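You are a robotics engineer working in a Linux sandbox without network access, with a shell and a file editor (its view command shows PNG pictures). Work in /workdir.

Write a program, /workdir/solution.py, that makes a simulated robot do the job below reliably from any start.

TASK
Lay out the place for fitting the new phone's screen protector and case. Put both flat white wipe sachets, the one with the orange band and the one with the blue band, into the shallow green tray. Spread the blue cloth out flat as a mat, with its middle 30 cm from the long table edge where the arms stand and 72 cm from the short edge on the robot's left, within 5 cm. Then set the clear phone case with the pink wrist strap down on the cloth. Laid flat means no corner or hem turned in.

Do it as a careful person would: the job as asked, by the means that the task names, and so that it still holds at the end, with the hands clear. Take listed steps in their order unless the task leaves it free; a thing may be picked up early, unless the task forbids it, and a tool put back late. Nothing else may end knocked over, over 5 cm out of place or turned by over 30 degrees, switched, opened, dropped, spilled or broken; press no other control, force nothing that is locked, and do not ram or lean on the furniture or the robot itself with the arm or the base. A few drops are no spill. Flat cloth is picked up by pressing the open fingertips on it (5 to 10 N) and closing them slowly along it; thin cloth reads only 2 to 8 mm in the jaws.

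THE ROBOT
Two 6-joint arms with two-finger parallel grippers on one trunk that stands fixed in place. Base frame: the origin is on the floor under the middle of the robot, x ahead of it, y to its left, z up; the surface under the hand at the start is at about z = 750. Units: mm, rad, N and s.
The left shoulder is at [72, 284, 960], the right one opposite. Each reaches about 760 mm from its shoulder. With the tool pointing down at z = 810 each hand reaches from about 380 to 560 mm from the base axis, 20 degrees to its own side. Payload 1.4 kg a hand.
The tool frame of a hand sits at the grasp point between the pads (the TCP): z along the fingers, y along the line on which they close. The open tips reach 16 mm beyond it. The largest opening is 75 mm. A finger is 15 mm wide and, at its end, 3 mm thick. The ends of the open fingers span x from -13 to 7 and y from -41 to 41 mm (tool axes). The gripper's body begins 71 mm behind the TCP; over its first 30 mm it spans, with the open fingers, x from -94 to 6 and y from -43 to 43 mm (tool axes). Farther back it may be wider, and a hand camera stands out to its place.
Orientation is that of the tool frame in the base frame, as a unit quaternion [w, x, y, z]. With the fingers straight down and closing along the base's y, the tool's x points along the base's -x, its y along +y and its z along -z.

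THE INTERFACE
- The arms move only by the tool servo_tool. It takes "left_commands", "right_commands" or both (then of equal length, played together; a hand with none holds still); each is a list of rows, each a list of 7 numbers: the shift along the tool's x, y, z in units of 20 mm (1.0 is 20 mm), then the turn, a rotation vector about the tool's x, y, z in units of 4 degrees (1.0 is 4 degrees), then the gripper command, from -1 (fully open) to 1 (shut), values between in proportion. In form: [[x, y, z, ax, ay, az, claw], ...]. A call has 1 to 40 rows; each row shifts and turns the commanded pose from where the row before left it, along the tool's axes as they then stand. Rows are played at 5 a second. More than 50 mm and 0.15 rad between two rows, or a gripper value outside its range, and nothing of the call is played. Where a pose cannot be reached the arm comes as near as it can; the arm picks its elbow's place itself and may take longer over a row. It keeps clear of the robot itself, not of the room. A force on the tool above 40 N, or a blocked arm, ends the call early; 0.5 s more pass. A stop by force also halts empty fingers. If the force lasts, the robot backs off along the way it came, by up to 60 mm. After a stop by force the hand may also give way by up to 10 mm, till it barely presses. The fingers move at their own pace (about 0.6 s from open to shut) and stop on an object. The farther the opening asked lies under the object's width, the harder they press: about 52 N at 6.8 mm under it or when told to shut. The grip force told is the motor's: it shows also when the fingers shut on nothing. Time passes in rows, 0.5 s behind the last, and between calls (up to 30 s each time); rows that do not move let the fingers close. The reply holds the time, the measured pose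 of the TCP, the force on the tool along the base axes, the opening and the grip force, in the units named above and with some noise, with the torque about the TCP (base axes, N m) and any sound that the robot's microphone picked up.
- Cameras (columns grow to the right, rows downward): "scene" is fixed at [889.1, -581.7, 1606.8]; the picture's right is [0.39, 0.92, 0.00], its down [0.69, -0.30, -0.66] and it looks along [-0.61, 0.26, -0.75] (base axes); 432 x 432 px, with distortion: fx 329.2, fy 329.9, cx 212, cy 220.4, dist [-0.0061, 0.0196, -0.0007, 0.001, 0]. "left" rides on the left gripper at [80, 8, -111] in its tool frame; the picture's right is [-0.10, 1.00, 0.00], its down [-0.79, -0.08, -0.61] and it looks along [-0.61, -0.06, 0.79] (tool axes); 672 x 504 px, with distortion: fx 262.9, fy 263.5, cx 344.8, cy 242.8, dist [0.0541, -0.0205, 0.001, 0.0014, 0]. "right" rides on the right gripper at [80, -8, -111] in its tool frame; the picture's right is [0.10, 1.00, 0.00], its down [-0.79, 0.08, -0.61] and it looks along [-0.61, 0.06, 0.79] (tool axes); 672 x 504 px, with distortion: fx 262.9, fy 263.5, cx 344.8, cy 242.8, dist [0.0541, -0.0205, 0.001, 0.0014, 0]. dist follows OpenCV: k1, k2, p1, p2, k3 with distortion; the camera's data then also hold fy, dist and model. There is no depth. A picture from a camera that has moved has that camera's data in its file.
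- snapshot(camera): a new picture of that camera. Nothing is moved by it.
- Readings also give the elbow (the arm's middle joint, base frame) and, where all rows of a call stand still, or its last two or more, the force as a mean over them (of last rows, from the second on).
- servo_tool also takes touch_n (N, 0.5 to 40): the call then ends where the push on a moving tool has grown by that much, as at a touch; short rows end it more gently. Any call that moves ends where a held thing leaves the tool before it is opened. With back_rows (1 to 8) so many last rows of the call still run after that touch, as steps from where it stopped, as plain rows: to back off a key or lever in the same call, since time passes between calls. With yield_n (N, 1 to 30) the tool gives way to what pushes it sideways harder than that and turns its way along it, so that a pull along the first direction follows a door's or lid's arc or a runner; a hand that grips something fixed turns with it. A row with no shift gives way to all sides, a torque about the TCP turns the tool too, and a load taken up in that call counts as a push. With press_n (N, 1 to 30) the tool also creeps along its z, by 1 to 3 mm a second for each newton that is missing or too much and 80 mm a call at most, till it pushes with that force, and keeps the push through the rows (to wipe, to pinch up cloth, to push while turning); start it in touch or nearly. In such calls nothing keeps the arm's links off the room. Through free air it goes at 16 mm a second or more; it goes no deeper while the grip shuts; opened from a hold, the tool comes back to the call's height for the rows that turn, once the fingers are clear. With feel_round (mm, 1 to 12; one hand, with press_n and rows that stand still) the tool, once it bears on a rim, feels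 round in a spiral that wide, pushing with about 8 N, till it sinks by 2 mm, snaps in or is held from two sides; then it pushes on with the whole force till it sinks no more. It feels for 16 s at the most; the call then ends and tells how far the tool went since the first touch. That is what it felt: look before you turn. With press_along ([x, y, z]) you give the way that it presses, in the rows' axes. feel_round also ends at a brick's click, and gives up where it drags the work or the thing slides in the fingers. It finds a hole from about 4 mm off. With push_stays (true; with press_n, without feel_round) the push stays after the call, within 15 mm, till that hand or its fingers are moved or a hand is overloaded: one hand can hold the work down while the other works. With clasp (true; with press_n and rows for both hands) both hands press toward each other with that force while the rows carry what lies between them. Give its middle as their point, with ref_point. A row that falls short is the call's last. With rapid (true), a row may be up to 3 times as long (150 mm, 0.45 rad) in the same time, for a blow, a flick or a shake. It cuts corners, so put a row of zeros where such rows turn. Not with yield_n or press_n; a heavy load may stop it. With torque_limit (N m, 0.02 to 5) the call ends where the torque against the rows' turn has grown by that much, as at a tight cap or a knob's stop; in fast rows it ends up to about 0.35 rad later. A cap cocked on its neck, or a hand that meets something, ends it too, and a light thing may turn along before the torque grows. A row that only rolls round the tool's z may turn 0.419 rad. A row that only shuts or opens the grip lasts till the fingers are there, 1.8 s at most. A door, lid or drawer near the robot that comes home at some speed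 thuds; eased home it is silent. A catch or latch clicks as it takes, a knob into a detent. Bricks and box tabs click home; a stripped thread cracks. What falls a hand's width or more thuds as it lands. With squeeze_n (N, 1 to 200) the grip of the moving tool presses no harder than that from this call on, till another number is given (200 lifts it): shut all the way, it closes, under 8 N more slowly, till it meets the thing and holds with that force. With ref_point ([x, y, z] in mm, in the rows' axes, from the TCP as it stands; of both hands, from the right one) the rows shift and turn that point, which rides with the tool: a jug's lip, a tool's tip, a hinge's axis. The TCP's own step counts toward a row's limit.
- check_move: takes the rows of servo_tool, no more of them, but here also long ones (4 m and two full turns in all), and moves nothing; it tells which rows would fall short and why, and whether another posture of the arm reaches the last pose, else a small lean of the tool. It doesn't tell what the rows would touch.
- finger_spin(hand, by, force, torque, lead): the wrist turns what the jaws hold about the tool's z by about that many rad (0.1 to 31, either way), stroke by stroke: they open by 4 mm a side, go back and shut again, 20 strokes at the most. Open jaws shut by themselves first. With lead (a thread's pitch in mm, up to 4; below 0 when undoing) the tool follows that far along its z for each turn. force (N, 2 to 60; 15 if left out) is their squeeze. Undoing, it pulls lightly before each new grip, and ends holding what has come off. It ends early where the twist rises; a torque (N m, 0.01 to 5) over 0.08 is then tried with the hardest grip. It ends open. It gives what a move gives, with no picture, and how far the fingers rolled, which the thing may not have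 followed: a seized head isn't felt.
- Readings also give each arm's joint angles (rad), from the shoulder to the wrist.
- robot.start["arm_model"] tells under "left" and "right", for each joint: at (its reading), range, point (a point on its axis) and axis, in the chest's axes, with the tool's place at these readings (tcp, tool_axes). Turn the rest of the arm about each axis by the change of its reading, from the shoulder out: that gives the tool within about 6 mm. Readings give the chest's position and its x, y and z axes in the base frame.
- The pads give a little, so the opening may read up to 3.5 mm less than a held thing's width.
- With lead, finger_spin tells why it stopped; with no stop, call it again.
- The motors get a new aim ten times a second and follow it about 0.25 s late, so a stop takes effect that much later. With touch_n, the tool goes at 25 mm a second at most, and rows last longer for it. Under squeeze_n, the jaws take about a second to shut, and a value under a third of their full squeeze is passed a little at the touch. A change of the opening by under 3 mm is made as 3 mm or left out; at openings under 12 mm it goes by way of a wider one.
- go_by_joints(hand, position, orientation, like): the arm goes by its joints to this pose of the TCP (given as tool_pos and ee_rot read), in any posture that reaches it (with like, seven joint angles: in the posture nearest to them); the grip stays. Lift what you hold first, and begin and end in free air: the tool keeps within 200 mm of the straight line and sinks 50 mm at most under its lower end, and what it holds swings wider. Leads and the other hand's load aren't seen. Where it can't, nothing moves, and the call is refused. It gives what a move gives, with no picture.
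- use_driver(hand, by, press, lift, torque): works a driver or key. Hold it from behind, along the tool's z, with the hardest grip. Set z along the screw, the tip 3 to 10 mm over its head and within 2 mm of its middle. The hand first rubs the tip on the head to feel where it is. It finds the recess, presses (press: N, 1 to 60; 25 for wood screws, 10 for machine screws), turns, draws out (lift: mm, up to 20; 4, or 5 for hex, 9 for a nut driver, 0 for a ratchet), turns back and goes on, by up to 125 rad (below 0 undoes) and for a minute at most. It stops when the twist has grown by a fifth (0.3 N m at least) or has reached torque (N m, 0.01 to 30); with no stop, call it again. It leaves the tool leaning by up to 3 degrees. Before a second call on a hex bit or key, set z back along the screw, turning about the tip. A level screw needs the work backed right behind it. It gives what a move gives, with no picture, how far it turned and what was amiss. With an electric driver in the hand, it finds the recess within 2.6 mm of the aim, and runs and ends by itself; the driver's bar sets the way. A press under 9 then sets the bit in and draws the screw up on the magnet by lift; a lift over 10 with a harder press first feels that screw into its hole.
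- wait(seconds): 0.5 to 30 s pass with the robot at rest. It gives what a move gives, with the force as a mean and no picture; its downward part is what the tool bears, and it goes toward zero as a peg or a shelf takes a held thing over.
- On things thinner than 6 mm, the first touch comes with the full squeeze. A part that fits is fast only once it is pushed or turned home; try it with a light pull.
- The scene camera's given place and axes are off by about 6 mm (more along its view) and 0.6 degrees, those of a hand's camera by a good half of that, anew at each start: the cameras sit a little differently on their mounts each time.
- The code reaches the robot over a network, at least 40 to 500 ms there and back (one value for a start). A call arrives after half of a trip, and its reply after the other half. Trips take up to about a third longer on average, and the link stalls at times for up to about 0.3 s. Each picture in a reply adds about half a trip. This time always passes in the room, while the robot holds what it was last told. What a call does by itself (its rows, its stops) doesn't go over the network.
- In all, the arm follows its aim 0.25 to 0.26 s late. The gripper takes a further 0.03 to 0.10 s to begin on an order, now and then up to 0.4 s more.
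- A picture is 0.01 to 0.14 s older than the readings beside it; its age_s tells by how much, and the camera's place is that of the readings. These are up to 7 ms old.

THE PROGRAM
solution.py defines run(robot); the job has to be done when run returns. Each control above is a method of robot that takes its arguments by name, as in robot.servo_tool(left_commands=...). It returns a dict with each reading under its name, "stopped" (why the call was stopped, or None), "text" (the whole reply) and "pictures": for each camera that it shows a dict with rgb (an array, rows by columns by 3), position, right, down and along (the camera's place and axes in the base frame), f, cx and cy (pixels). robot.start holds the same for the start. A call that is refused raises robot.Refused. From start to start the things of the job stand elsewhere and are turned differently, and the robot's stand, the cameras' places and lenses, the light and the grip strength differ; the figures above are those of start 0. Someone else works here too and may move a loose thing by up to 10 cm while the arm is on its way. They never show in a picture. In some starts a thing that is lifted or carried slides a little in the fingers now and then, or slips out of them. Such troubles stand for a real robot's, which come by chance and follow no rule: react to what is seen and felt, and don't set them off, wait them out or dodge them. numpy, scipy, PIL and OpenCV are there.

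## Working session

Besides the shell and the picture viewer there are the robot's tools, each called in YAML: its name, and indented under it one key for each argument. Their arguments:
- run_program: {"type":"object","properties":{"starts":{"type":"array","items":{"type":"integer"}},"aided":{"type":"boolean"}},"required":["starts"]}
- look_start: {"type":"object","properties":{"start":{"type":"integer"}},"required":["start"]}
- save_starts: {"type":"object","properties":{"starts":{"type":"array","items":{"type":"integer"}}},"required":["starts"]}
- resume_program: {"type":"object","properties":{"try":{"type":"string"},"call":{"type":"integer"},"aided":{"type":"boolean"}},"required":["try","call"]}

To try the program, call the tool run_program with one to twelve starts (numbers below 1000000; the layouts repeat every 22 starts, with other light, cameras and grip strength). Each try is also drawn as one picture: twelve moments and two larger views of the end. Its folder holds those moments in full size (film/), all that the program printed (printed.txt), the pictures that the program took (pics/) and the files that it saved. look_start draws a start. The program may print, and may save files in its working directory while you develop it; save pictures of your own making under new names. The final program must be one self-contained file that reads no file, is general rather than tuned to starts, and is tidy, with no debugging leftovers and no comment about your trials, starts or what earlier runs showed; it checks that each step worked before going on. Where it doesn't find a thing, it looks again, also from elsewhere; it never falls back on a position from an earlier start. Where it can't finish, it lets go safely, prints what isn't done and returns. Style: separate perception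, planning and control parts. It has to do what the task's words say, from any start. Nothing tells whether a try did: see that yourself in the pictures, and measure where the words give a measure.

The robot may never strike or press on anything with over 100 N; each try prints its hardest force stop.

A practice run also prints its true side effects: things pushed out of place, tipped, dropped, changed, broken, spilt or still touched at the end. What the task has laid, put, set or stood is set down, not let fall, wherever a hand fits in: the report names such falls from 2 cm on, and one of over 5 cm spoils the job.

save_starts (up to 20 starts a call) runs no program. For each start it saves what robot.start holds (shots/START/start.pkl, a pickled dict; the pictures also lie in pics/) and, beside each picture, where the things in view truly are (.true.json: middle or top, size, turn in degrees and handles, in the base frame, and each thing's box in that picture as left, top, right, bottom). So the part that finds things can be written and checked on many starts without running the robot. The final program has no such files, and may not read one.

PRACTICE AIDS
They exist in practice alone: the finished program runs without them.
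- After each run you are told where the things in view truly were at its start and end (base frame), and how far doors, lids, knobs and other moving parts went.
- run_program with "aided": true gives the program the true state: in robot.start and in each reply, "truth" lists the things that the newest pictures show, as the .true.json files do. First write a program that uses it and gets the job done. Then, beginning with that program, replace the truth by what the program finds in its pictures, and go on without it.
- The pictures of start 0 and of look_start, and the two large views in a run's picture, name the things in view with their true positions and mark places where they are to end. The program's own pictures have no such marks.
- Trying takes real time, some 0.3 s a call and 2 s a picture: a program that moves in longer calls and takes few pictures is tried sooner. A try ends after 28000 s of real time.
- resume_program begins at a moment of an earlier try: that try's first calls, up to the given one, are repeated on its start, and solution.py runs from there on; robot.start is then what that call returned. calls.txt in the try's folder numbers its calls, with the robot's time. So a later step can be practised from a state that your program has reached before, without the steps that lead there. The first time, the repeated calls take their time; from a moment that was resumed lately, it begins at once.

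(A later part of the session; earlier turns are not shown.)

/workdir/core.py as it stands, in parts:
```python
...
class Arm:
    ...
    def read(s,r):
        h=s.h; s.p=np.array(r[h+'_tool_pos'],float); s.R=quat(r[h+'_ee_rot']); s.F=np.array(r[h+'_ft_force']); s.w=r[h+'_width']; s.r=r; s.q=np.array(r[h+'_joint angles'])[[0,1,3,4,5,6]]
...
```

```bash
cd /workdir && sed -n 520,870p sol.py
```

```text
            return ((moved.project(place_outline(kind, trial[:3], moved)[0]) - edges) * across).sum(1)[used] / tolerance

        def misfit(trial):
            off = offsets(trial) / outlying
            return np.r_[outlying * np.sign(off) * np.sqrt(np.log1p(off ** 2)), weights * (trial - prior)]
        best = least_squares(misfit, state, x_scale=[1, 1, 0.02, 0.01, 0.01, 1], max_nfev=15)
        state = best.x
    covariance = 0.25 * np.linalg.pinv(best.jac.T @ best.jac)[3:, 3:]
    return Sighting(state[:3], state[3:], covariance, in_view.mean(), (np.abs(offsets(state)) < 1).sum() / len(points))


def has_band(camera, kind, pose):
    """Whether the sachet at this pose bears the band of its kind."""
    view = TopView(camera, to_world(pose, [0, 17.5]), (24, 6), 1.5, kind.height, pose[2])
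    return view.seen.mean() > 0.3 and np.percentile(kind.band(view.rgb)[view.seen], 70) > 0.12


def leaning(camera, seen, error):
    """The sighting of a thing whose fit shows a tilt of its own, as when it rests on the tray's wall."""
    fitted, true = camera.corrected(seen.error), camera.corrected(error)
    middle = true.position + true.axes @ fitted.axes.T @ ([*seen.pose[:2], TABLE_Z] - fitted.position)
    if -8 < middle[2] - TABLE_Z < 25:
        return seen._replace(pose=np.array([*middle[:2], seen.pose[2]]), error=error, covariance=None)
    return None


def best_fit(camera, kind, starts, error, spread):
    """The best plausible fit of a thing's outline from any of these poses, or None."""
    best = None
    for pose, reaches in itertools.product(starts, ((10, 6, 3, 2, 1), (26, 18, 12, 7, 4, 2, 1))):
        seen = fit_outline(camera, kind, pose, error, spread, reaches)
        if not seen or seen.found < max(0.33, kind.share * seen.in_view, best.found if best else 0):
            continue
        if kind.band and not has_band(camera.corrected(seen.error), kind, seen.pose):
            continue
        if (np.abs(seen.error - error) < 4 * spread).all():
            best = seen
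        elif kind.band and seen.found > 0.7:
            best = leaning(camera, seen, error) or best
        if best and best.found > 0.85 * best.in_view:
            break
    return best


def measure(camera, kind, guess, error, spread):
    """The sighting of a thing at or near the pose where it is expected, or None."""
    def scan():
        found = kind.scan(TopView(camera.corrected(error), guess, 130 + kind.half[1], kind.cell, kind.height))
        period = np.pi / 2 if kind is CLOTH else 2 * np.pi if kind.band else np.pi
        return [(score, np.array([*pose[:2], guess[2] + wrap(pose[2] - guess[2], period)])) for score, pose in found]
    if kind.outline is None:    # where the cloth is expected, a glimpse of one corner will do
        scored = [(score + 0.2 * (distance(pose, guess) < 20), pose) for score, pose in scan()]
        poses = cheapest((-score, pose) for score, pose in scored if score > kind.sure)
        return Sighting(poses[0], error, None, 0, 0) if poses else None
    near = best_fit(camera, kind, [guess], error, spread)
    if near and near.found > 0.85 * near.in_view:
        return near
    scanned = scan()
    fits = [near, best_fit(camera, kind, [pose for _, pose in scanned], error, spread)]
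    score, pose = scanned[0]
    in_view = camera.corrected(error).sees(place_outline(kind, pose, camera)[0]).mean()
    rough = Sighting(pose, error, None, in_view, 0) if score > kind.sure and in_view > 0.75 and not kind.band else None
    return max(filter(None, fits), key=lambda seen: seen.found, default=rough)


# ------------------------------------------------------------------ planning

HAND_POINTS = np.array([[x, side * y, z] for side in (-1, 0, 1) for x, y, z in (
    (-3, 41, 16), (6, 52, -40), (6, 58, -71), (-45, 50, -71), (-94, 45, -71), (70, 22, -90), (104, 22, -115))])
CLOTH_OPENING, CASE_OPENING = 40.0, 26.0
STRAP_HEIGHT, STRAP_LEAD = 120.0, 85.0     # how high the case travels, and from how far behind it comes down
EYE = np.array([80.0, 0.0, -111.0])     # a hand's camera in the tool frame
ELBOW, LEAST_BEND = 2, 0.68             # an arm that is straighter than this strays far from its readings


class Chain:
    """Kinematics of one arm, from the model that the robot gives at the start."""

    def __init__(self, start, side):
        model, chest = start["arm_model"][side], np.array(start["chest position"], float)
        self.moving = np.ptp(model["range"], axis=1) > 0
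        self.rest, self.limits, self.points, self.axes = (
            np.array(model[key], float)[self.moving] for key in ("at", "range", "point", "axis"))
        self.points += chest
        self.axes /= np.linalg.norm(self.axes, axis=1, keepdims=True)
        self.tcp, self.tool_axes = model["tcp"] + chest, np.array(model["tool_axes"]).T
        self.base = self.points[0, :2]
        self.obstacles = [PLATE, np.array([[*(self.base - 50), PLATE[1, 2]], [*(self.base + 50), 1020]])]

    def forward(self, joints):
        """The TCP, the tool's rotation and the Jacobian."""
        rotation, shift, axes, points = np.eye(3), np.zeros(3), [], []
        for axis, point, angle in zip(self.axes, self.points, joints - self.rest):
            axes.append(rotation @ axis)
            points.append(rotation @ point + shift)
            step = turn(axis * angle)
            shift = shift + rotation @ (point - step @ point)
            rotation = rotation @ step
        tcp = rotation @ self.tcp + shift
        return tcp, rotation @ self.tool_axes, np.r_[np.cross(axes, tcp - points).T, np.array(axes).T]

    def solve(self, tool):
        """The joints that come nearest to a tool pose, and by how many mm they miss it."""
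        rotation = tool_rotation(tool)
        tcp = tool[:3] - rotation @ TIP
        _, swing, _, roll, _, _ = self.to_polar(tool)
        rest_swing = bearing(self.points[3, :2] - self.base)
        rest_roll = wrap(bearing(-self.tool_axes[:, 0]) - rest_swing)
        joints = self.rest.copy()
        joints[0] += np.sign(self.axes[0, 2]) * (swing - rest_swing)
        joints[-1] += np.sign(self.axes[-1, 2]) * (roll - rest_roll)
        for _ in range(30):
            joints = np.clip(joints, *self.limits.T)
            now, now_rotation, jacobian = self.forward(joints)
            miss = np.r_[tcp - now, 200 * turn_vector(rotation @ now_rotation.T)]
            if np.linalg.norm(miss) < 0.5:
                break
            jacobian[3:] *= 200
            step = jacobian.T @ np.linalg.solve(jacobian @ jacobian.T + 50 * np.eye(6), miss)
            joints = joints + step * min(1, 0.4 / np.abs(step).max())
        return joints, np.linalg.norm(miss)

    def to_polar(self, tool):
        swing = bearing(tool[:2] - self.base)
        return np.array([distance(tool, self.base), swing, tool[2], wrap(tool[3] - swing), *tool[4:]])

    def from_polar(self, polar):
        radius, swing, z, roll, forwards, left = polar
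        return np.array([*(self.base + radius * heading(swing)), z, swing + roll, forwards, left])

    def route(self, start, end, step=30.0):
        """Tool poses from start to end that swing round the arm's base, at most step mm apart."""
        a, b = self.to_polar(start), self.to_polar(end)
        fine = np.array([self.from_polar(a + (b - a) * t) for t in np.linspace(0, 1, 11)])
        change = np.diff(fine, axis=0) * 10
        count = max(np.linalg.norm(change[:, :3], axis=1).max() / step,
                    np.linalg.norm(change[:, 3:], axis=1).max() / (step / 270))
        return [self.from_polar(a + (b - a) * t) for t in np.linspace(0, 1, int(count) + 2)[1:]]

    def stretched(self, tool, least_bend):
        """Whether a tool pose lies too far out for the elbow or the wrist."""
        joints, miss = self.solve(tool)
        spare = np.minimum(joints - self.limits[:, 0], self.limits[:, 1] - joints)[:-1].min()
        return joints[ELBOW] < (1.2 if miss > 1 or spare < 0.04 else least_bend)

    def lookout(self, place, yaw=None):
        """A tool pose from which the hand's camera sees a place past the fingers; yaw turns the view aside."""
        radius, swing = distance(place, self.base), bearing(place[:2] - self.base)
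        roll = 0 if yaw is None else np.clip(wrap(yaw - swing), -1.8, 1.8)
        lean = np.clip((radius - 370) / 400, 0, 0.45) if yaw is None else 0
        return self.from_polar([np.clip(radius, 230, 400 + 150 * lean), swing, TABLE_Z + 170, roll, lean, 0])

    def above(self, tool, height):
        """A pose over a tool pose; far out it is drawn in, as the reach shrinks with the height."""
        polar = self.to_polar(at_height(tool, height))
        polar[0] -= max(height - 35, 0) * np.clip((polar[0] - 300) / 250, 0, 0.6)
        return self.from_polar(polar)

    def clearance(self, tool):
        """How far the hand stays from the robot's plate and the arm's foot."""
        points = tool[:3] + (HAND_POINTS - TIP) @ tool_rotation(tool).T
        beyond = np.array([np.maximum(box[0] - points, points - box[1]) for box in self.obstacles])
        return (np.linalg.norm(np.maximum(beyond, 0), axis=-1) + np.minimum(beyond.max(-1), 0)).min()

    def strain(self, tool):
        """The cost of working at a tool pose and a little above it; infinite if that cannot be done."""
        return self._strain(tuple(tool))

    @functools.lru_cache(maxsize=20000)
    def _strain(self, pose):
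        tool = np.array(pose)
        radius, _, _, roll, forwards, left = polar = self.to_polar(tool)
        if abs(roll) > 1.95 or radius > 740:
            return np.inf
        clearance = min(self.clearance(tool + [0, 0, rise, 0, 0, 0]) for rise in (0, 40, 75))
        if clearance < 6:
            return np.inf
        joints, miss = self.solve(self.from_polar(polar + [8, 0, 35, 0, 0, 0]))
        spare = np.minimum(joints - self.limits[:, 0], self.limits[:, 1] - joints).min()
        if miss > 1 or spare < 0.06 or joints[ELBOW] < LEAST_BEND - 0.2:
            return np.inf
        return ((roll / 1.5) ** 2 + (forwards / 0.35) ** 2 + (left / 0.3) ** 2 + max(0, 20 - clearance) / 5
                + 6 * max(0, 0.5 - spare) ** 2 + 10 * max(0, 1.05 - joints[ELBOW]) ** 2)


def hidden_share(tool, points):
    """How many of these points on the table the plate hides from the camera of a hand at this pose."""
    eye = tool[:3] + tool_rotation(tool) @ (EYE - TIP)
    return crosses_box(eye, np.c_[points, np.full(len(points), TABLE_Z)], PLATE).mean()


def fingertips(tool, opening):
    """Corners of the two fingertips on the table."""
    return to_world(tool[[0, 1, 3]], list(itertools.product((-8, 8), (-opening / 2 - 3, opening / 2 + 3))))


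def room(points, things, corner):
    """The least distance of points from the things and from the table's edges."""
    on_table = to_local(corner, points) * [1, -1]
    return min([on_table.min() - 10] + [gap(pose, kind.half, points).min() for kind, pose in things])


def carried(pose, old, new):
    """The pose of a thing that rides on another whose pose changes from old to new."""
    return np.array([*to_world(new, to_local(old, pose[:2])), pose[2] + new[2] - old[2]])


def follow(tool, old, new):
    """A tool pose that keeps its place on a thing whose pose changes from old to new."""
    x, y, yaw = carried(tool[[0, 1, 3]], old, new)
    return np.array([x, y, tool[2], yaw, *tool[4:]])


def grip_width(tool, sachet):
    return 2 * SACHET_HALF[int(abs(wrap(tool[3] - sachet[2], np.pi)) < np.pi / 4)]


def slot_options(chain, tray, others):
    """Where a hand can set a sachet into the tray, beside the other sachets, as (cost, tool pose)."""
    for along, quarter, lean in itertools.product((-38, 38), range(4), np.array([-12, 0, 12, 22, 30]) * DEG):
        tool = np.array([*to_world(tray, [0, along]), TABLE_Z + 4, tray[2] + quarter * np.pi / 2, lean, 0])
        overlap = sum(max(0, 68 - distance(tool, other)) / 3 for other in others)
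        cost = chain.strain(tool) + 2.5 * (quarter % 2) + overlap
        if np.isfinite(cost):
            yield cost, tool


def tipping_cost(pick, place):
    """A sachet tips with the hand, so the hand should lean alike at both ends."""
    change = abs(place[4] - pick[4])
    return (change / (10 * DEG)) ** 2 if change < 26 * DEG else np.inf


def sachet_options(chain, sachet, tray, other_sachets, things, corner):
    """Ways to take a sachet by two opposite edges and set it into the tray, as (cost, [pick, place])."""
    rim, slots = to_world(sachet, WET.outline[:, :2]), list(slot_options(chain, tray, other_sachets))
    for lean, quarter in itertools.product(np.array([-24, -12, 0, 12, 22, 30]) * DEG, range(4)):
        pick = np.array([*sachet[:2], TABLE_Z, sachet[2] + quarter * np.pi / 2, lean, 0])
        cramped = np.clip(10 - room(fingertips(pick, OPEN), things, corner), 0, 30) / 2
        cost = chain.strain(pick) + 0.5 * (quarter % 2) + cramped + 10 * hidden_share(at_height(pick, 25), rim)
        yield from ((cost + more + tipping_cost(pick, place), [pick, place]) for more, place in slots)


def slide_options(chain, kind, pose, goal, opening, things, corner):
    """Ways to slide a flat thing to a goal under the fingertips, as (cost, [start, waypoint, end])."""
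    spots = np.array(list(itertools.product((0, -0.4, 0.4, -0.68, 0.68), repeat=2))) * kind.half

    def slides(yaw, lean):
        for spot in sorted(spots, key=np.linalg.norm):
            start = np.array([*to_world(pose, spot), TABLE_Z, yaw, lean, 0])
            end = np.array([*(start[:2] + goal - pose[:2]), *start[2:]])
            tips = fingertips(start, opening)
            if (gap(pose, kind.half, tips).max() <= 0 and room(tips, things, corner) >= 3
                    and np.isfinite(chain.strain(start)) and np.isfinite(chain.strain(end))):
                yield np.linalg.norm(spot) / 12 + chain.strain(start) + chain.strain(end) / 2, start, end
    for yaw, lean in itertools.product(np.arange(-90, 91, 30) * DEG, np.array([-28, -15, 0, 15, 28]) * DEG):
        for cost, start, end in itertools.islice(slides(yaw, lean), 2):
            middle = (chain.to_polar(start) + chain.to_polar(end)) / 2
            for bulge in (0, 50, 100):
                waypoint = chain.from_polar(middle + [bulge, 0, 0, 0, 0, 0])
                path = chain.route(start, waypoint) + chain.route(waypoint, end)
                tight = max(0, 20 - min(map(chain.clearance, path))) / 4
                yield cost + bulge / 50 + tight, [start, waypoint, end]


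def free_places(chains, sachet, tray, things, corner):
    """Places near a sachet that is out of reach from which it could be put into the tray, as (cost, place)."""
    for way, length in itertools.product(np.arange(0, 360, 30) * DEG, (40, 80)):
        pose = sachet + [*(length * heading(way)), 0]
        if room(to_world(pose, WET.outline[:, :2]), things, corner) > 5:
            onward = [cost for chain in chains for cost, _ in sachet_options(chain, pose, tray, [], things, corner)]
            yield min(onward, default=np.inf) + length / 40, pose[:2]


def wall_grip(case, wall, along, way, forwards, inwards=0.0):
    """The tool pose that pinches a long wall of the case.

    Far from the arm, the fingers lean into the case; the lower one then comes down on the table.
    """
    point = to_world(case, [wall * (CASE_HALF[0] - 4 * np.sin(inwards)), along])
    height = CASE_OPENING / 2 * np.sin(inwards)
    return np.array([*point, TABLE_Z + height, case[2] + way * np.pi / 2, forwards, wall * way * inwards])


def wall_spots(case, covered):
    """The best place to pinch on each long wall, as (cost, wall, along).

    Near the strap its weight is borne best; over paper or cloth the outer finger would pinch that up too.
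    """
    def cost(wall, along):
        to_sheet = distance(covered, to_world(case, [wall * (CASE_HALF[0] + 8), along])).min(initial=35)
        return (35 - to_sheet) / 2 + (60 - along) / 20
    return [min((cost(wall, along), wall, along) for along in (60, 30, 0, -30, -60)) for wall in (1, -1)]


def beside_plate(case):
    """Whether the case can be lowered on to this pose past the robot's plate."""
    plate = np.array([*PLATE[:, :2].mean(0), 0])
    swept = list(itertools.product((-1, 1), np.linspace(-1, 1 + STRAP_LEAD / CASE_HALF[1], 20))) * CASE_HALF
    return gap(plate, np.ptp(PLATE[:, :2], axis=0) / 2, to_world(case, swept)).min() > 8


def case_options(chain, case, covered, goals, leans=(0, -15, 15, 28), inward_leans=(0, 10, 18, 24, 30, 35, 40, 45)):
    """Ways to carry the case to one of the goals, given as (cost, pose), as (cost, [pick, up, over, place]).

    A dragging strap would hook things, so the case travels with the strap hanging free.
    It comes down on a slant, which lays the strap out behind it.
    """
    for (awkward, *spot), way, forwards in itertools.product(wall_spots(case, covered), (1, -1), np.array(leans) * DEG):
        hold, picks = (*spot, way, forwards), []
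        for inwards in inward_leans:
            pick = wall_grip(case, *hold, inwards * DEG)
            up = chain.above(pick, STRAP_HEIGHT)
            if np.isfinite(cost := chain.strain(pick)) and np.isfinite(chain.strain(up)):
                picks.append((cost, [pick, up]))
        for pick, up in cheapest(picks)[:4]:
            for cost, goal in goals:
                place = wall_grip(goal, *hold)
                over = at_height(wall_grip(np.array([*to_world(goal, [0, STRAP_LEAD]), goal[2]]), *hold), STRAP_HEIGHT)
                if np.isfinite(chain.strain(place)) and np.isfinite(chain.strain(over)):
                    strain = chain.strain(pick) + (chain.strain(place) + chain.strain(over)) / 2
                    yield cost + awkward + strain, [pick, up, over, place]


def places_on_cloth(cloth, clear_spot):
    """Poses for the case, as near to the cloth's middle as the plate allows, as (cost, pose).

    The strap is best laid towards a spot that is known to be clear.
    """
    offsets = [(0, 0)] + [(off, way * DEG) for off in (12, 24) for way in range(0, 360, 45)]
    for yaw in np.arange(-180, 180, 15) * DEG:
        astray = 1 - np.cos(bearing(clear_spot - cloth[:2]) - yaw - np.pi / 2)
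        for off, way in offsets:
            pose = np.array([*(cloth[:2] + off * heading(way)), yaw])
            if beside_plate(pose):
                yield off / 12 + 1.5 * astray, pose
                break


def staging_places(chains, clear_spot, goals, things, corner):
    """Poses near a clear spot where the case can wait for an arm that reaches the goals, as (cost, pose)."""
    for x, y, yaw in itertools.product((-60, 0, 60, 120), (-60, 0, 60), np.arange(-180, 180, 30) * DEG):
        pose = np.array([*(clear_spot + [x, y]), yaw])
        footprint = to_world(pose, list(itertools.product((-43, 0, 43), (-87, -44, 0, 44, 87, 125))))
        if beside_plate(pose) and (free := room(footprint, things, corner)) > 8:
            onward = [cost for chain in chains for cost, _ in case_options(chain, pose, np.empty((0, 2)), goals, (0,), (0,))]
            if onward:
                yield min(onward) + np.hypot(x, y) / 40 + max(0, 40 - free) / 10, pose
# ------------------------------------------------------------------- control

class Setback(Exception):
```

```bash
cd /workdir && sed -n 870,1160p sol.py
```

```text
class Setback(Exception):
    """A step did not work out; the job looks again and retries it."""


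class OutOfReach(Setback):
    """No arm can carry out any of the planned options."""


class Misreading:
    """The tilt and height by which a hand is off its readings, learnt as offsets of the joints."""

    DRIFT = np.array([0.7 * DEG, 0.7 * DEG, 2.5])

    def __init__(self, chain):
        self.chain = chain
        self.offsets = np.zeros(9)
        self.covariance = np.diag(np.r_[np.array([0.5, 0.7, 0.7, 2.5, 2.5, 2.5]) * DEG, 0, 0, 3] ** 2)

    def _effect(self, joints):
        return np.c_[self.chain.forward(joints)[2][[3, 4, 2]], np.eye(3)]

    def at(self, joints):
        return self._effect(joints) @ self.offsets

    def spread(self, joints):
        effect = self._effect(joints)
        return np.sqrt(np.diag(effect @ self.covariance @ effect.T) + 4 * self.DRIFT ** 2)

    def learn(self, joints, error, covariance):
        self.covariance[6:, 6:] += np.diag(self.DRIFT ** 2)
        effect = self._effect(joints)
        gain = self.covariance @ effect.T @ np.linalg.inv(effect @ self.covariance @ effect.T + covariance)
        self.offsets += gain @ (error - effect @ self.offsets)
        self.covariance -= gain @ effect @ self.covariance


class Arm:
    """Moves one hand to tool poses. Each move starts from the readings, as the soft joints trail their aim."""

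    def __init__(self, robot, side):
        self.robot, self.side = robot, side
        self.chain = Chain(robot.start, side)
        self.misreading = Misreading(self.chain)
        self.taken_at = None    # the tool pose at which the hand took what it holds
        self._read(robot.start)
        self.opening = min(self.width, OPEN)

    def _read(self, reply):
        w, x, y, z = reply[f"{self.side}_ee_rot"]
        self.tcp = np.array(reply[f"{self.side}_tool_pos"], float)
        self.rotation = Rotation.from_quat([x, y, z, w]).as_matrix()
        self.joints = np.array(reply[f"{self.side}_joint angles"], float)[self.chain.moving]
        self.width = reply[f"{self.side}_width"]
        self.stopped = reply["stopped"]
        if "left the tool" in (self.stopped or ""):
            self.taken_at = None

    @property
    def tool(self):
        """The best estimate of the hand's true pose."""
        error = self.misreading.at(self.joints)
        return tool_pose(self.tcp + [0, 0, error[2]], turn([error[0], error[1], 0]) @ self.rotation)

    @property
    def height(self):
        return self.tool[2] - TABLE_Z

    def _as_read(self, tool):
        """The TCP and the rotation that the readings show when the hand truly is at a tool pose."""
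        error, rotation = self.misreading.at(self.chain.solve(tool)[0]), tool_rotation(tool)
        return tool[:3] - rotation @ TIP - [0, 0, error[2]], turn([error[0], error[1], 0]).T @ rotation

    def _stretched(self, tool, least_bend):
        return self.chain.stretched(tool_pose(*self._as_read(tool)), least_bend)

    def _drawn_in(self, tool):
        """A tool pose, or the nearest one towards the arm's base that does not stretch the arm."""
        for _ in range(12):
            if not self._stretched(tool, LEAST_BEND - 0.1):
                break
            tool = self.chain.from_polar(self.chain.to_polar(tool) - [5, 0, 0, 0, 0, 0])
        return tool

    def _rows(self, tools, opening):
        rows, tcp, rotation = [], self.tcp, self.rotation
        for next_tcp, next_rotation in map(self._as_read, tools):
            rows.append([*(rotation.T @ (next_tcp - tcp) / 20),
                         *(turn_vector(rotation.T @ next_rotation) / (4 * DEG)), 1 - 2 * opening / OPEN])
            tcp, rotation = next_tcp, next_rotation
        return np.array(rows).tolist()

    def _play(self, rows, **options):
        for first in range(0, len(rows), 40):
            self._read(self.robot.servo_tool(**{f"{self.side}_commands": rows[first:first + 40]}, **options))
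            if self.stopped:
                break

    def can_visit(self, tools, opening):
        """Whether the elbow stays bent at these tool poses, and the robot finds the routes between them in reach."""
        if any(self._stretched(tool, LEAST_BEND) for tool in tools):
            return False
        path = [self.tool]
        for tool in tools:
            path += map(self._drawn_in, self.chain.route(path[-1], tool, 120.0))
        reply = self.robot.check_move(**{f"{self.side}_commands": self._rows(path[1:41], opening)})
        return "fall short" not in reply["text"]

    def move(self, tool, step=30.0, within=8.0):
        """Go to a tool pose through free air, and correct what the joints fall short by."""
        tool = self._drawn_in(tool)
        for _ in range(4):
            self._play(self._rows(map(self._drawn_in, self.chain.route(self.tool, tool, step)), self.opening))
            if self.stopped:
                raise Setback(f"the {self.side} hand was stopped: {self.stopped}")
            miss = max(np.linalg.norm(self.tool[:3] - tool[:3]), 150 * np.abs(wrap(self.tool[3:] - tool[3:])).max())
            if miss < within:
                return
        if miss > within + 10:
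            raise Setback(f"the {self.side} hand fell short of its aim")

    def touch_down(self, tool, force):
        """Go the last way down to a tool pose, and on until the hand bears on something."""
        self._play(self._rows(self.chain.route(self.tool, tool, 7.0), self.opening))
        self.press(force)

    def rise(self, height, step=20.0):
        """Go straight up to at least this height over the table."""
        for _ in range(4):
            missing = height - self.height
            if missing < 4:
                return
            self.shift([0, 0, missing], step)

    def shift(self, vector, step, **options):
        """Move the aim along a straight line."""
        count = int(np.linalg.norm(vector) / step) + 1
        row = [*(self.rotation.T @ vector / count / 20), 0, 0, 0, 1 - 2 * self.opening / OPEN]
        self._play(np.array([row] * count).tolist(), **options)

    def travel(self, tool, opening, within=8.0):
        """Take the empty hand to a tool pose, over everything on the table."""
        if distance(self.tool, tool) > 40 or abs(wrap(self.tool[3] - tool[3])) > 0.3:
            self.rise(45)
        self.opening = opening
        self.move(tool, within=within)

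    def downwards(self):
        return (self.rotation.T @ [0, 0, -1]).tolist()

    def press(self, force):
        """Creep down until the fingertips push with this force."""
        for _ in range(3):
            before = self.height
            self._play([[0, 0, 0, 0, 0, 0, 1 - 2 * self.opening / OPEN]] * 4, press_n=force, press_along=self.downwards())
            if before - self.height < 5:
                return

    def slide(self, tools, force):
        """Draw the fingertips over the table through these tool poses, pressing down all the way."""
        for tool in tools:
            for _ in range(3):
                now = self.tool
                if distance(now, tool) < 5:
                    break
                path = self.chain.route(now, np.array([*tool[:2], now[2], *tool[3:]]), 9.0)
                self._play(self._rows(path, self.opening), press_n=force, press_along=self.downwards())
                if self.stopped:
                    raise Setback(f"the {self.side} hand was stopped: {self.stopped}")
                if tool is not tools[-1]:
                    break

    def set_fingers(self, openings, **options):
        self.opening = openings[-1]
        self._play([[0, 0, 0, 0, 0, 0, float(1 - 2 * opening / OPEN)] for opening in openings], **options)

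    def camera(self):
        """A picture from the hand, once the soft joints have come to rest."""
        self._read(self.robot.wait(seconds=0.5))
        picture = self.robot.snapshot(camera=self.side)["pictures"][self.side]
        return Camera(picture, (self.tcp, self.rotation, self.width, self.taken_at is not None))

    def corrected(self, camera):
        return camera.corrected(self.misreading.at(self.joints))

    def sight(self, camera, kind, guess):
        """The pose of a thing in a picture of this hand, or None. A good fit also tells how the hand truly stands."""
        seen = measure(camera, kind, guess, self.misreading.at(self.joints), self.misreading.spread(self.joints))
        if seen and seen.found > 0.45 and seen.covariance is not None:
            doubt = np.diag(np.array([1, 1, 100]) * kind.trust) ** 2
            self.misreading.learn(self.joints, seen.error, seen.covariance + doubt)
        return seen and seen.pose


# ----------------------------------------------------------------------- job

LOOK_HIGH, LOOK_LOW = 75.0, 30.0    # heights of the fingertips for the first and the last look at a thing
CARRY_HEIGHT = 40.0
REACH = 740.0
SQUEEZE = 25.0
LIGHT_PRESS, SLIDE_PRESS, SACHET_PRESS = 2.5, 4.0, 10.0


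class Job:
    def __init__(self, robot):
        self.robot = robot
        self.arms = [Arm(robot, side) for side in ("left", "right")]
        self.poses = {}                 # the last known pose of each kind of thing
        self.not_there = []             # (kind, pose) where a close look found nothing
        self.grips = []                 # the tool poses that were tried; a retry prefers others
        self.scene_shift = np.zeros(3)  # brings the scene camera into line with the hands
        self.corner = self.mat = None   # the table's corner, and the place for the cloth as the hands find it
        self.clear_spot = None          # where the cloth lay at first

    # Looking

    def park(self, but=None):
        for arm in self.arms:
            rest = arm.chain.from_polar([210, np.sign(arm.chain.base[1]) * 0.15, TABLE_Z + 290, 0, 0.3, 0])
            if arm is not but and arm.taken_at is None and np.linalg.norm(arm.tool[:3] - rest[:3]) > 35:
                arm.travel(rest, arm.opening, within=30)

    def overview(self):
        """A scene picture with the free hands out of the way."""
        self.park()
        picture = self.robot.snapshot(camera="scene")["pictures"]["scene"]
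        return Camera(picture).moved(np.eye(3), 0, self.scene_shift)

    def nearest_arm(self, place):
        return min(self.arms, key=lambda arm: distance(place, arm.chain.base))

    def look_down(self, arm, place, yaw=None):
        self.park(but=arm)
        arm.travel(arm.chain.lookout(place, yaw), 0, within=30)
        return arm.camera()

    def candidates(self, camera, kind, least):
        """Poses within the arms' reach at which a picture shows a thing with at least this score, the best first."""
        def doubt(pose):
            return sum(kind is other and distance(pose, place) < 45 for other, place in self.not_there)
        found = kind.scan(TopView(camera, (440, -30), (400, 680), kind.cell, kind.height))
        scored = [(score * 0.6 ** doubt(pose), pose) for score, pose in found
                  if distance(pose, self.nearest_arm(pose).chain.base) < REACH]
        return cheapest((-score, pose) for score, pose in scored if score > least)

    def find(self, kind, scene=None):
        """Search the table for a thing: in the scene picture and, if that leaves doubt, with the hands' cameras."""
        scene = scene or self.overview()
        for pose in self.candidates(scene, kind, kind.sure):
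            return pose
        doubtful = self.candidates(scene, kind, kind.least)
        sweep = [arm.chain.base + radius * heading(np.sign(arm.chain.base[1]) * swing)
                 for swing, radius in ((-0.7, 340), (0.2, 300), (-0.3, 410), (1.1, 300)) for arm in self.arms]
        if all(arm.taken_at is None for arm in self.arms):
            for place in doubtful[:1] + sweep:
                arm = self.nearest_arm(place)
                camera = self.look_down(arm, place)
                for guess in self.candidates(arm.corrected(camera), kind, kind.sure if kind is CLOTH else kind.least):
                    if (pose := arm.sight(camera, kind, guess)) is not None:
                        return pose
        for pose in doubtful:
            return pose
        self.not_there = [spot for spot in self.not_there if spot[0] is not kind]
        raise Setback(f"the {kind.name} was not found")

    def pose_of(self, kind):
        if kind not in self.poses:
            self.poses[kind] = self.find(kind)
        return self.poses[kind]

    def look_again(self, arm, camera, kind):
        """Bring a thing's pose up to date from a hand's picture; it is forgotten if the thing is not in it."""
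        expected = self.pose_of(kind)
        pose = arm.sight(camera, kind, expected)
        if pose is None:
            del self.poses[kind]
            return False
        if kind is TRAY:
            self.poses.update((sachet, carried(self.poses[sachet], expected, pose))
                              for sachet in SACHETS if sachet in self.poses and self.in_tray(sachet))
        self.poses[kind] = pose
        return True

    def others(self, kind):
        return [(other, pose) for other, pose in self.poses.items() if other is not kind]

    def survey(self):
        """Find the things, bring the scene camera into line with the hands, and find the table's corner."""
        scene = self.overview()
        on_table = np.array([self.find(kind, scene) for kind in (TRAY, CLOTH, CASE)])
        tray, rough = on_table[0], scan_table([scene], on_table[:, :2])
        arm = self.nearest_arm(to_world(rough, [200, -170]))
```

```bash
cd /workdir && sed -n 1160,1446p sol.py
```

```text
        arm = self.nearest_arm(to_world(rough, [200, -170]))
        camera = self.look_down(arm, tray)
        tray_from_hand = arm.sight(camera, TRAY, tray)
        views = [arm.corrected(camera)]
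        for spot, yaw in (([280, -130], 20), ([130, -200], 90)):
            camera = self.look_down(arm, to_world(rough, spot), rough[2] + yaw * DEG)
            arm.sight(camera, TRAY, tray)
            views.append(arm.corrected(camera))
        scene = self.overview()
        if tray_from_hand is None or distance(self.find(TRAY, scene), tray) > 12:
            raise Setback("the tray is not where it was expected")
        shift = np.array([*(tray_from_hand - tray)[:2], 0])
        self.scene_shift += shift
        scene = scene.moved(np.eye(3), 0, shift)
        self.corner = refine_corner(scene, scan_table([scene, *views], on_table[:, :2]))
        self.mat = mat_place(self.corner)
        self.poses = {kind: self.find(kind, scene) for kind in KINDS}

    # Taking and setting down

    def feasible(self, arm, tools, opening):
        stops = [] if arm.taken_at is not None else [arm.chain.above(tools[0], LOOK_HIGH)]
        for tool in tools:
            above = at_height(tool, CARRY_HEIGHT)
            stops += [above, tool, above] if tool[2] < above[2] else [tool]
        return arm.can_visit(stops, opening)

    def choose(self, options, opening, arms=None):
        """The arm and the tool poses of the best option that the robot can carry out."""
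        def doubt(arm, tool):
            tried = sum(distance(tool, old) < 40 and np.abs(wrap(tool[3:] - old[3:])).max() < 0.15 for old in self.grips)
            at_hand = distance(tool, arm.tool) < 120 and abs(wrap(tool[3] - arm.tool[3])) < 0.6
            return 2 * tried - at_hand
        ranked = cheapest((cost + doubt(arm, tools[0]), (arm, tools))
                          for arm in arms or self.arms for cost, tools in options(arm.chain) if np.isfinite(cost))
        blocked = []
        for arm, tools in ranked[:150]:
            if not any(tools[0] is grip for grip in blocked):
                self.park(but=arm)
                if self.feasible(arm, tools, opening):
                    return arm, tools
                if not self.feasible(arm, tools[:1], opening):
                    blocked.append(tools[0])
        raise OutOfReach("no hand can reach it")

    def approach(self, kind, options, opening):
        """Bring a hand just over its grip on a thing, which is measured anew on the way down."""
        arm, height = None, LOOK_HIGH
        for _ in range(9):
            pose = self.pose_of(kind)
            if arm is None:
                planned = pose
                arm, tools = self.choose(lambda chain: options(chain, planned), opening)
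                if distance(tools[0], arm.tool) > 40 or np.abs(wrap(tools[0][3:] - arm.tool[3:])).max() > 0.3:
                    height = LOOK_HIGH
            grip = follow(tools[0], planned, pose)
            arm.travel(arm.chain.above(grip, height), opening, within=12 if height == LOOK_HIGH else 5)
            if not self.look_again(arm, arm.camera(), kind):
                self.not_there.append((kind, pose))
                self.grips.append(grip)
                raise Setback(f"the {kind.name} is not where it was expected")
            pose = self.poses[kind]
            grip = follow(tools[0], planned, pose)
            shifted = distance(pose, planned) > 12 or abs(wrap(pose[2] - planned[2])) > 0.15
            if shifted or not self.feasible(arm, [grip, *tools[1:]], opening):
                arm = None
            elif height == LOOK_LOW and distance(grip, arm.tool) < 8 and abs(arm.height - height) < 10:
                return arm, [grip, *tools[1:]]
            height = LOOK_LOW
        raise Setback(f"the hand did not settle over the {kind.name}")

    def lift(self, arm, pick):
        self.grips.append(pick)
        arm.taken_at = pick
        arm.rise(CARRY_HEIGHT, 6.0)

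    def set_down(self, arm, place):
        arm.touch_down(place, LIGHT_PRESS)
        arm.set_fingers([min(arm.width + 13, OPEN)] * 4)
        arm.taken_at = None
        arm.rise(55, 10.0)

    def slide(self, arm, kind, start, waypoint, goal):
        """Press the fingertips on a flat thing and draw it to a goal."""
        pose = self.poses.pop(kind)
        end = np.array([*(start[:2] + goal - pose[:2]), *start[2:]])
        self.grips.append(start)
        arm.touch_down(start, SLIDE_PRESS)
        arm.slide([waypoint, end] if distance(start, end) > 90 else [end], SLIDE_PRESS)
        arm.rise(55, 10.0)
        self.poses[kind] = np.array([*goal, pose[2]])

    def recover(self):
        """After a setback, put back what a hand may still hold, and lift the hands."""
        for arm in self.arms:
            if arm.taken_at is not None:
                with contextlib.suppress(Setback, self.robot.Refused):
                    arm.move(arm.chain.above(arm.taken_at, max(arm.height, CARRY_HEIGHT)), 15.0)
            if arm.taken_at is not None:
                self.set_down(arm, at_height(arm.tool, 12))
            arm.rise(55, 10.0)

    # The sachets

    def in_tray(self, kind):
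        return gap(self.pose_of(TRAY), TRAY_HALF - [26, 24], self.pose_of(kind)[:2]) < 0

    def draw_out(self, kind):
        """Slide a sachet that no hand can take to a place where one can."""
        def options(chain, pose):
            return slide_options(chain, kind, pose, goals[0], 0, self.others(kind), self.corner) if goals else []
        chains = [arm.chain for arm in self.arms]
        goals = cheapest(free_places(chains, self.pose_of(kind), self.pose_of(TRAY), self.others(kind), self.corner))
        try:
            arm, (start, waypoint, _) = self.approach(kind, options, 0)
        except OutOfReach:
            self.not_there.append((kind, self.poses.pop(kind)))
            raise
        self.slide(arm, kind, start, waypoint, goals[0])

    def put_sachet(self, kind):
        def others():
            return [pose for other, pose in self.others(kind) if other in SACHETS]

        def options(chain, pose):
            return sachet_options(chain, pose, self.pose_of(TRAY), others(), self.others(kind), self.corner)

        def slots(chain):
            return [(cost + tipping_cost(pick, tool), [tool]) for cost, tool in slot_options(chain, self.pose_of(TRAY), others())]
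        tray = self.pose_of(TRAY)
        try:
            arm, (pick, place) = self.approach(kind, options, OPEN)
        except OutOfReach:
            self.draw_out(kind)
            arm, (pick, place) = self.approach(kind, options, OPEN)
        sachet = self.poses.pop(kind)
        arm.touch_down(at_height(pick, -4), SACHET_PRESS)
        arm.set_fingers([*np.linspace(71, 43, 8), 0, 0, 0], squeeze_n=SQUEEZE)
        self.lift(arm, pick)
        if abs(arm.width - grip_width(pick, sachet)) > 5:
            raise Setback(f"the {kind.name} was not gripped")
        for _ in range(4):
            behind = tray[:2] - 35 * heading(place[3])
            arm.move(np.array([*behind, TABLE_Z + LOOK_HIGH, *place[3:]]), 15.0, within=12)
            seen = self.look_again(arm, arm.camera(), TRAY)
            expected, tray = tray, self.pose_of(TRAY)
            place = follow(place, expected, tray)
            if seen and distance(tray, expected) < 35 and self.feasible(arm, [place], 0):
                break
            _, (place,) = self.choose(slots, 0, [arm])
        else:
            raise Setback("the tray was not seen under the hand")
        arm.move(at_height(place, CARRY_HEIGHT), 10.0, within=5)
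        self.set_down(arm, at_height(place, 4))
        self.poses[kind] = carried(sachet, pick[[0, 1, 3]], place[[0, 1, 3]])

    def check_tray(self, sachets):
        arm = self.nearest_arm(self.pose_of(TRAY))
        camera = self.look_down(arm, self.pose_of(TRAY))
        for kind in (TRAY, *sachets):
            self.look_again(arm, camera, kind)
        for kind in sachets:
            if not self.in_tray(kind):
                raise Setback(f"the {kind.name} is not seen in the tray")

    def fill_tray(self):
        for count, kind in enumerate(SACHETS, 1):
            missing = not self.in_tray(kind)
            if missing:
                self.put_sachet(kind)
            if missing or count == len(SACHETS):
                self.check_tray(SACHETS[:count])

    # The cloth

    def check_flat(self, arm):
        scene = self.overview()
        if any(has_bare_corner(scene, pose) for pose in self.candidates(scene, CLOTH, CLOTH.least)[:1]):
            camera = self.look_down(arm, self.pose_of(CLOTH))
            if self.look_again(arm, camera, CLOTH) and has_bare_corner(arm.corrected(camera), self.poses[CLOTH]):
                raise Setback("a corner of the cloth is turned in")

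    def lay_cloth(self):
        def options(chain, pose):
            return slide_options(chain, CLOTH, pose, self.mat, CLOTH_OPENING, self.others(CLOTH), self.corner)
        if self.case_on_cloth() and distance(self.pose_of(CLOTH), self.mat) < 32:
            return
        for allowed in (14, 14, 20, 30):
            from_afar = self.candidates(self.overview(), CLOTH, CLOTH.least)
            arm, (start, waypoint, _) = self.approach(CLOTH, options, CLOTH_OPENING)
            cloth = self.pose_of(CLOTH)
            for pose in from_afar[:1]:
                if distance(pose, cloth) < 35:      # the table's edges were measured in the scene picture too
                    self.mat = mat_place(self.corner) + 0.85 * (cloth - pose)[:2]
            if self.clear_spot is None:
                self.clear_spot = cloth[:2]
            if distance(cloth, self.mat) < allowed:
                self.check_flat(arm)
                return
            self.slide(arm, CLOTH, start, waypoint, self.mat)
        raise Setback("the cloth does not come to its place")

    # The case

    def case_on_cloth(self):
        return CASE in self.poses and distance(self.poses[CASE], self.pose_of(CLOTH)) < 42

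    def carry_case(self, goals, on_to_cloth):
        def options(chain, pose):
            return case_options(chain, pose, sheets(scene, pose), goals)
        scene = self.overview()
        arm, (pick, up, over, place) = self.approach(CASE, options, CASE_OPENING)
        case = self.poses.pop(CASE)
        arm.touch_down(pick, LIGHT_PRESS)
        arm.set_fingers([20, 14, 14])
        arm.press(LIGHT_PRESS)
        arm.set_fingers([0] * 5, squeeze_n=SQUEEZE)
        self.lift(arm, pick)
        if arm.width < 0.3:
            raise Setback("the case was not gripped")
        arm.move(up, 15.0, within=20)
        arm.move(over, 22.0, within=12)
        arm.move(at_height(place, CARRY_HEIGHT), 12.0)
        cloth = self.pose_of(CLOTH)
        if on_to_cloth and (seen := arm.sight(arm.camera(), CLOTH, cloth)) is not None:
            place[:2] += (seen - cloth)[:2]
            self.poses[CLOTH] = seen
            if distance(seen, cloth) > 30:
                raise Setback("the cloth has been moved")
            arm.move(at_height(place, CARRY_HEIGHT), 8.0, within=6)
        self.set_down(arm, at_height(place, 3))
        self.poses[CASE] = carried(case, pick[[0, 1, 3]], place[[0, 1, 3]])

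    def set_case(self):
        self.pose_of(CASE)
        if distance(self.pose_of(CLOTH), self.mat) > 32:
            self.lay_cloth()
        if not self.case_on_cloth():
            goals = list(places_on_cloth(self.pose_of(CLOTH), self.clear_spot))
            try:
                self.carry_case(goals, True)
            except OutOfReach:
                chains = [arm.chain for arm in self.arms]
                self.carry_case(list(staging_places(chains, self.clear_spot, goals, self.others(CASE), self.corner)), False)
                self.carry_case(goals, True)
        arm = self.nearest_arm(self.pose_of(CLOTH))
        camera = self.look_down(arm, self.pose_of(CLOTH))
        for kind in (CASE, CLOTH):
            self.look_again(arm, camera, kind)
        if not self.case_on_cloth():
            raise Setback("the case is not seen on the cloth")

    # All steps

    def attempt(self, step, tries):
        for _ in range(tries):
            try:
                step()
                return True
            except Exception as trouble:    # whatever went wrong, the hands have to let go safely
                print(f"Setback: {trouble}")
                with contextlib.suppress(Setback, self.robot.Refused):
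                    self.recover()
        return False

    def work(self):
        """Go through the steps in their order until a round finds nothing left to do. Returns what is not done."""
        steps = {"both sachets in the tray": (self.fill_tray, 20),
                 "the cloth flat at its place": (self.lay_cloth, 8),
                 "the case on the cloth": (self.set_case, 10)}
        if not self.attempt(self.survey, 4):
            return list(steps)
        for _ in range(4):
            handled = len(self.grips)
            for index, (step, tries) in enumerate(steps.values()):
                if not self.attempt(step, tries):
                    return list(steps)[index:]
            if len(self.grips) == handled:
                return []
        return ["the last check"]


def run(robot):
    job = Job(robot)
    undone = job.work()
    job.attempt(job.park, 2)
    print("Not done: " + "; ".join(undone) if undone else "The job is done.")
```

```bash
cd /workdir && sed -n 108,150p runs/030_start45/out.txt | cut -c1-200; echo ------; sed -n 160,215p runs/030_start97/out.txt | cut -c1-200
```

```text
129 r  1r (442 -219 h40 y-0 p-1.4 s-0.3) w40.0 F[-2  0 -3]  
130 r  1r (444 -218 h46 y-0 p-1.1 s-0.2) w40.0 F[ 0  0 -2]  
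131 r 12r (266 -331 h289 y-9 p17.8 s0.2) w40.0 F[ 0  1 -3]  
!!! SETBACK 133 no hand can reach it
    chose left (591 385 h0 y-40 p28.0 s-0.0) (541 377 h120 y-40 p28.0 s-0.0) (448 -19 h120 y0 p28.0 s-0.0) (363 -19 h0 y0 p28.0 s-0.0)
136 l 13r (566 379 h83 y-40 p28.4 s0.2) w26.0 F[-10  -4   0]  
138  see case (525 381 -132) e[ 2.1 -4.8  2.4] 0.53/0.65 guess (520 394 -130)
    chose left (543 311 h2 y-42 p0.0 s10.0) (492 310 h120 y-42 p0.0 s10.0) (409 46 h120 y60 p0.0 s0.0) (367 -26 h0 y60 p0.0 s0.0)
140 l  5r (523 313 h75 y-43 p1.1 s10.0) w26.0 F[1 1 1]  
142  see case (525 384 -133) e[ 1.1 -4.8  0.1] 0.62/0.62 guess (525 381 -132)
144 l  2r (537 313 h27 y-43 p-0.9 s9.2) w26.0 F[-10   1   0]  
145 l  1r (545 313 h27 y-43 p0.5 s10.5) w26.0 F[-9  0  1]  
147  see case (526 384 -133) e[ 1.2 -4.9  0.1] 0.47/0.47 guess (525 384 -133)
149 l  4r (543 315 h5 y-43 p0.2 s10.2) w26.0 F[-3  0  2]  
150 l  4r (546 314 h1 y-43 p0.4 s10.5) w26.0 F[-4  0  4] press_n=2.5 
151 l  3r (546 314 h-0 y-43 p0.4 s10.5) w13.0 F[-6  1  3]  
152 l  4r (546 314 h-0 y-43 p0.4 s10.5) w13.0 F[-6  0  4] press_n=2.5 
153 l  5r (545 313 h-1 y-43 p0.5 s10.4) w3.1 F[ 0 -1  5] squeeze_n=25.0 
154 l  7r (538 315 h10 y-43 p-1.3 s8.9) w3.1 F[ 0 -1 -2]  
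155 l  5r (540 315 h44 y-43 p-1.0 s9.0) w0.0 F[-1  0  0]  stopped in row 5 (left hand): the held thing left the tool; the commanded pose is now the measured one
!!! SETBACK 155 the case was not gripped
Setback: the case was not gripped
156 l  2r (536 315 h48 y-43 p-1.7 s8.3) w0.0 F[-5  1 -2]  
157 l  1r (536 315 h52 y-43 p-1.8 s8.3) w0.0 F[ 6  0 -2]  
158 l 13r (267 332 h286 y8 p18.0 s0.1) w0.0 F[-1  0 -5]  
    find case (517 397 -130)
!!! SETBACK 160 no hand can reach it
    chose left (588 388 h0 y-40 p28.0 s-0.0) (538 380 h120 y-40 p28.0 s-0.0) (448 -19 h120 y0 p28.0 s-0.0) (363 -19 h0 y0 p28.0 s-0.0)
163 l 13r (564 385 h86 y-39 p28.5 s0.4) w26.0 F[-10  -4   0]  
165  see case (524 384 -130) e[ 2.9 -5.1  3.6] 0.54/0.65 guess (517 397 -130)
    chose left (544 314 h0 y-40 p15.0 s0.0) (493 313 h120 y-40 p15.0 s0.0) (409 46 h120 y60 p15.0 s0.0) (367 -26 h0 y60 p15.0 s0.0)
167 l  3r (521 313 h65 y-41 p15.5 s-0.5) w26.0 F[11  1  0]  
169  see case (523 384 -131) e[ 1.6 -5.1  0.3] 0.61/0.62 guess (524 384 -130)
171 l  2r (535 315 h35 y-41 p14.7 s-0.1) w26.0 F[-8  0  1]  
172 l  1r (542 316 h29 y-41 p15.2 s0.4) w26.0 F[-8  0  0]  
174  see case (523 383 -131) e[ 1.5 -5.3  1.1] 0.53/0.57 guess (523 384 -131)
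176 l  5r (547 314 h1 y-41 p15.4 s0.3) w26.0 F[-8 -1  2]  
177 l  4r (547 315 h1 y-41 p15.5 s0.3) w26.0 F[-2  0  4] press_n=2.5 
178 l  3r (550 315 h0 y-41 p15.6 s0.9) w13.0 F[-6  0  4]  
179 l  4r (550 315 h0 y-41 p15.6 s0.9) w13.0 F[-6  0  5] press_n=2.5 
180 l  5r (551 315 h0 y-41 p15.8 s1.1) w1.6 F[-4  0  4] squeeze_n=25.0 
181 l  7r (540 314 h11 y-41 p14.0 s-0.9) w1.6 F[-4  0 -2]  
182 l  5r (540 315 h38 y-41 p14.0 s-1.1) w1.6 F[ 0  0 -3]  
------
200 r 28r (419 -51 h168 y35 p14.8 s-0.9) w0.0 F[-3 -3 -1]  
202  see tray (441 -30 127) e[-4.6 -0.1 -6.7] 0.97/1.00 guess (447 -26 128)
202  see orange band (422 -52 37) e[-5.2 -0.  -6. ] 1.00/1.00 guess (415 -57 37)
202  see e blue band (474 -7 37) e[ -4.3  -0.1 -10. ] 0.98/1.00 guess (468 -10 37)
203 r 14r (274 -331 h289 y-8 p17.2 s-0.1) w0.0 F[1 1 0]  
    chose right (160 -580 h0 y-60 p0.0 s0.0) (154 -563 h0 y-60 p0.0 s0.0) (148 -547 h0 y-60 p0.0 s0.0)
206 r 14r (155 -575 h75 y-61 p-0.4 s0.4) w40.0 F[0 4 1]  
208  see cloth (124 -507 10) e[ 0.3  0.9 -4.6] 0.00/0.00 guess (130 -528 0)
    chose right (84 -460 h0 y-90 p-28.0 s0.0) (81 -455 h0 y-90 p-28.0 s0.0) (78 -449 h0 y-90 p-28.0 s0.0)
210 r  7r (84 -468 h73 y-89 p-26.6 s-0.4) w40.0 F[ 1 -3  0]  
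212  see cloth (109 -525 -5) e[ 0.9 -0.9  0.1] 0.00/0.00 guess (124 -507 10)
    chose right (156 -581 h0 y-60 p0.0 s0.0) (161 -566 h0 y-60 p0.0 s0.0) (165 -551 h0 y-60 p0.0 s0.0)
214 r  7r (153 -573 h71 y-61 p-1.8 s0.8) w40.0 F[ 2 -4 -2]  
216  see cloth (127 -508 10) e[ 0.4  0.8 -4.4] 0.00/0.00 guess (109 -525 -5)
    chose right (87 -461 h0 y-90 p-28.0 s0.0) (83 -455 h0 y-90 p-28.0 s0.0) (78 -449 h0 y-90 p-28.0 s0.0)
218 r  7r (89 -470 h74 y-89 p-26.0 s-0.0) w40.0 F[-1 -2  2]  
220  see cloth (112 -526 -5) e[ 0.8 -0.8 -0.1] 0.00/0.00 guess (127 -508 10)
    chose right (159 -582 h0 y-60 p0.0 s0.0) (162 -567 h0 y-60 p0.0 s0.0) (165 -551 h0 y-60 p0.0 s0.0)
222 r  7r (155 -576 h71 y-61 p-1.8 s0.9) w40.0 F[-1  2 -1]  
224  see cloth (126 -509 10) e[ 0.3  0.8 -4.5] 0.00/0.00 guess (112 -526 -5)
    chose right (86 -462 h0 y-90 p-28.0 s0.0) (82 -456 h0 y-90 p-28.0 s0.0) (78 -449 h0 y-90 p-28.0 s0.0)
226 r  7r (87 -470 h75 y-89 p-26.1 s-0.1) w40.0 F[ 1 -2  1]  
228  see cloth (111 -527 -5) e[ 0.8 -0.8 -0. ] 0.00/0.00 guess (126 -509 10)
    chose right (158 -583 h0 y-60 p0.0 s0.0) (162 -567 h0 y-60 p0.0 s0.0) (165 -551 h0 y-60 p0.0 s0.0)
230 r  7r (155 -577 h71 y-61 p-1.9 s0.7) w40.0 F[ 0  1 -1]  
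232  see cloth (125 -510 10) e[ 0.4  0.8 -4.4] 0.00/0.00 guess (111 -527 -5)
    chose right (85 -463 h0 y-90 p-28.0 s0.0) (82 -456 h0 y-90 p-28.0 s0.0) (78 -449 h0 y-90 p-28.0 s0.0)
234 r  7r (85 -470 h75 y-88 p-26.4 s-0.0) w40.0 F[ 1 -1  0]  
236  see cloth (110 -524 -5) e[ 0.9 -0.8  0. ] 0.00/0.00 guess (125 -510 10)
    chose right (157 -580 h0 y-60 p0.0 s0.0) (161 -566 h0 y-60 p0.0 s0.0) (165 -551 h0 y-60 p0.0 s0.0)
238 r  7r (155 -574 h69 y-61 p-1.4 s0.8) w40.0 F[ 0  0 -1]  
240  see cloth (124 -507 10) e[ 0.3  0.9 -4.5] 0.00/0.00 guess (110 -524 -5)
!!! SETBACK 240 the hand did not settle over the cloth
Setback: the hand did not settle over the cloth
241 r  4r (130 -521 h171 y-72 p0.5 s0.3) w0.0 F[ 3 -3  0]  
243  see case (128 -528 -75) e[0.5 0.7 3.9] 0.69/1.00 guess (129 -527 -75)
243  see cloth (129 -529 0) e[0.5 0.8 0.2] 0.00/0.00 guess (124 -507 10)
244 r 11r (266 -335 h288 y-9 p16.7 s-0.3) w0.0 F[ 1  0 -1]  
The job is done.
```

```bash
cd /workdir && python - <<'E'
import ast,re,collections
src=open('sol.py').read()
tree=ast.parse(src)
names=collections.Counter()
defs=[]
for n in ast.walk(tree):
    if isinstance(n,ast.Name):
        if isinstance(n.ctx,ast.Load): names[n.id]+=1
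        else: defs.append((n.id,n.lineno))
    elif isinstance(n,ast.Attribute):
        if isinstance(n.ctx,ast.Load): names[n.attr]+=1
        else: defs.append((n.attr,n.lineno))
    elif isinstance(n,(ast.FunctionDef,ast.ClassDef)): defs.append((n.name,n.lineno))
    elif isinstance(n,ast.alias): defs.append((n.asname or n.name,n.lineno))
for d,l in defs:
    if names[d]==0 and d!='_' and not d.startswith('__'): print('unused',d,l)
# per function unused args / locals
for f in ast.walk(tree):
    if isinstance(f,ast.FunctionDef):
        loads={n.id for n in ast.walk(f) if isinstance(n,ast.Name) and isinstance(n.ctx,ast.Load)}
        stores={n.id for n in ast.walk(f) if isinstance(n,ast.Name) and not isinstance(n.ctx,ast.Load)}
        for a in [a.arg for a in f.args.args]+list(stores):
            if a not in loads and a not in('self','_'): print('in',f.name,'unused',a)
for i,l in enumerate(src.split('\n'),1):
    if len(l)>120: print(i,len(l))
E
```

```text
unused run 1442
865 125
1023 122
1190 121
1288 130
1403 124
```

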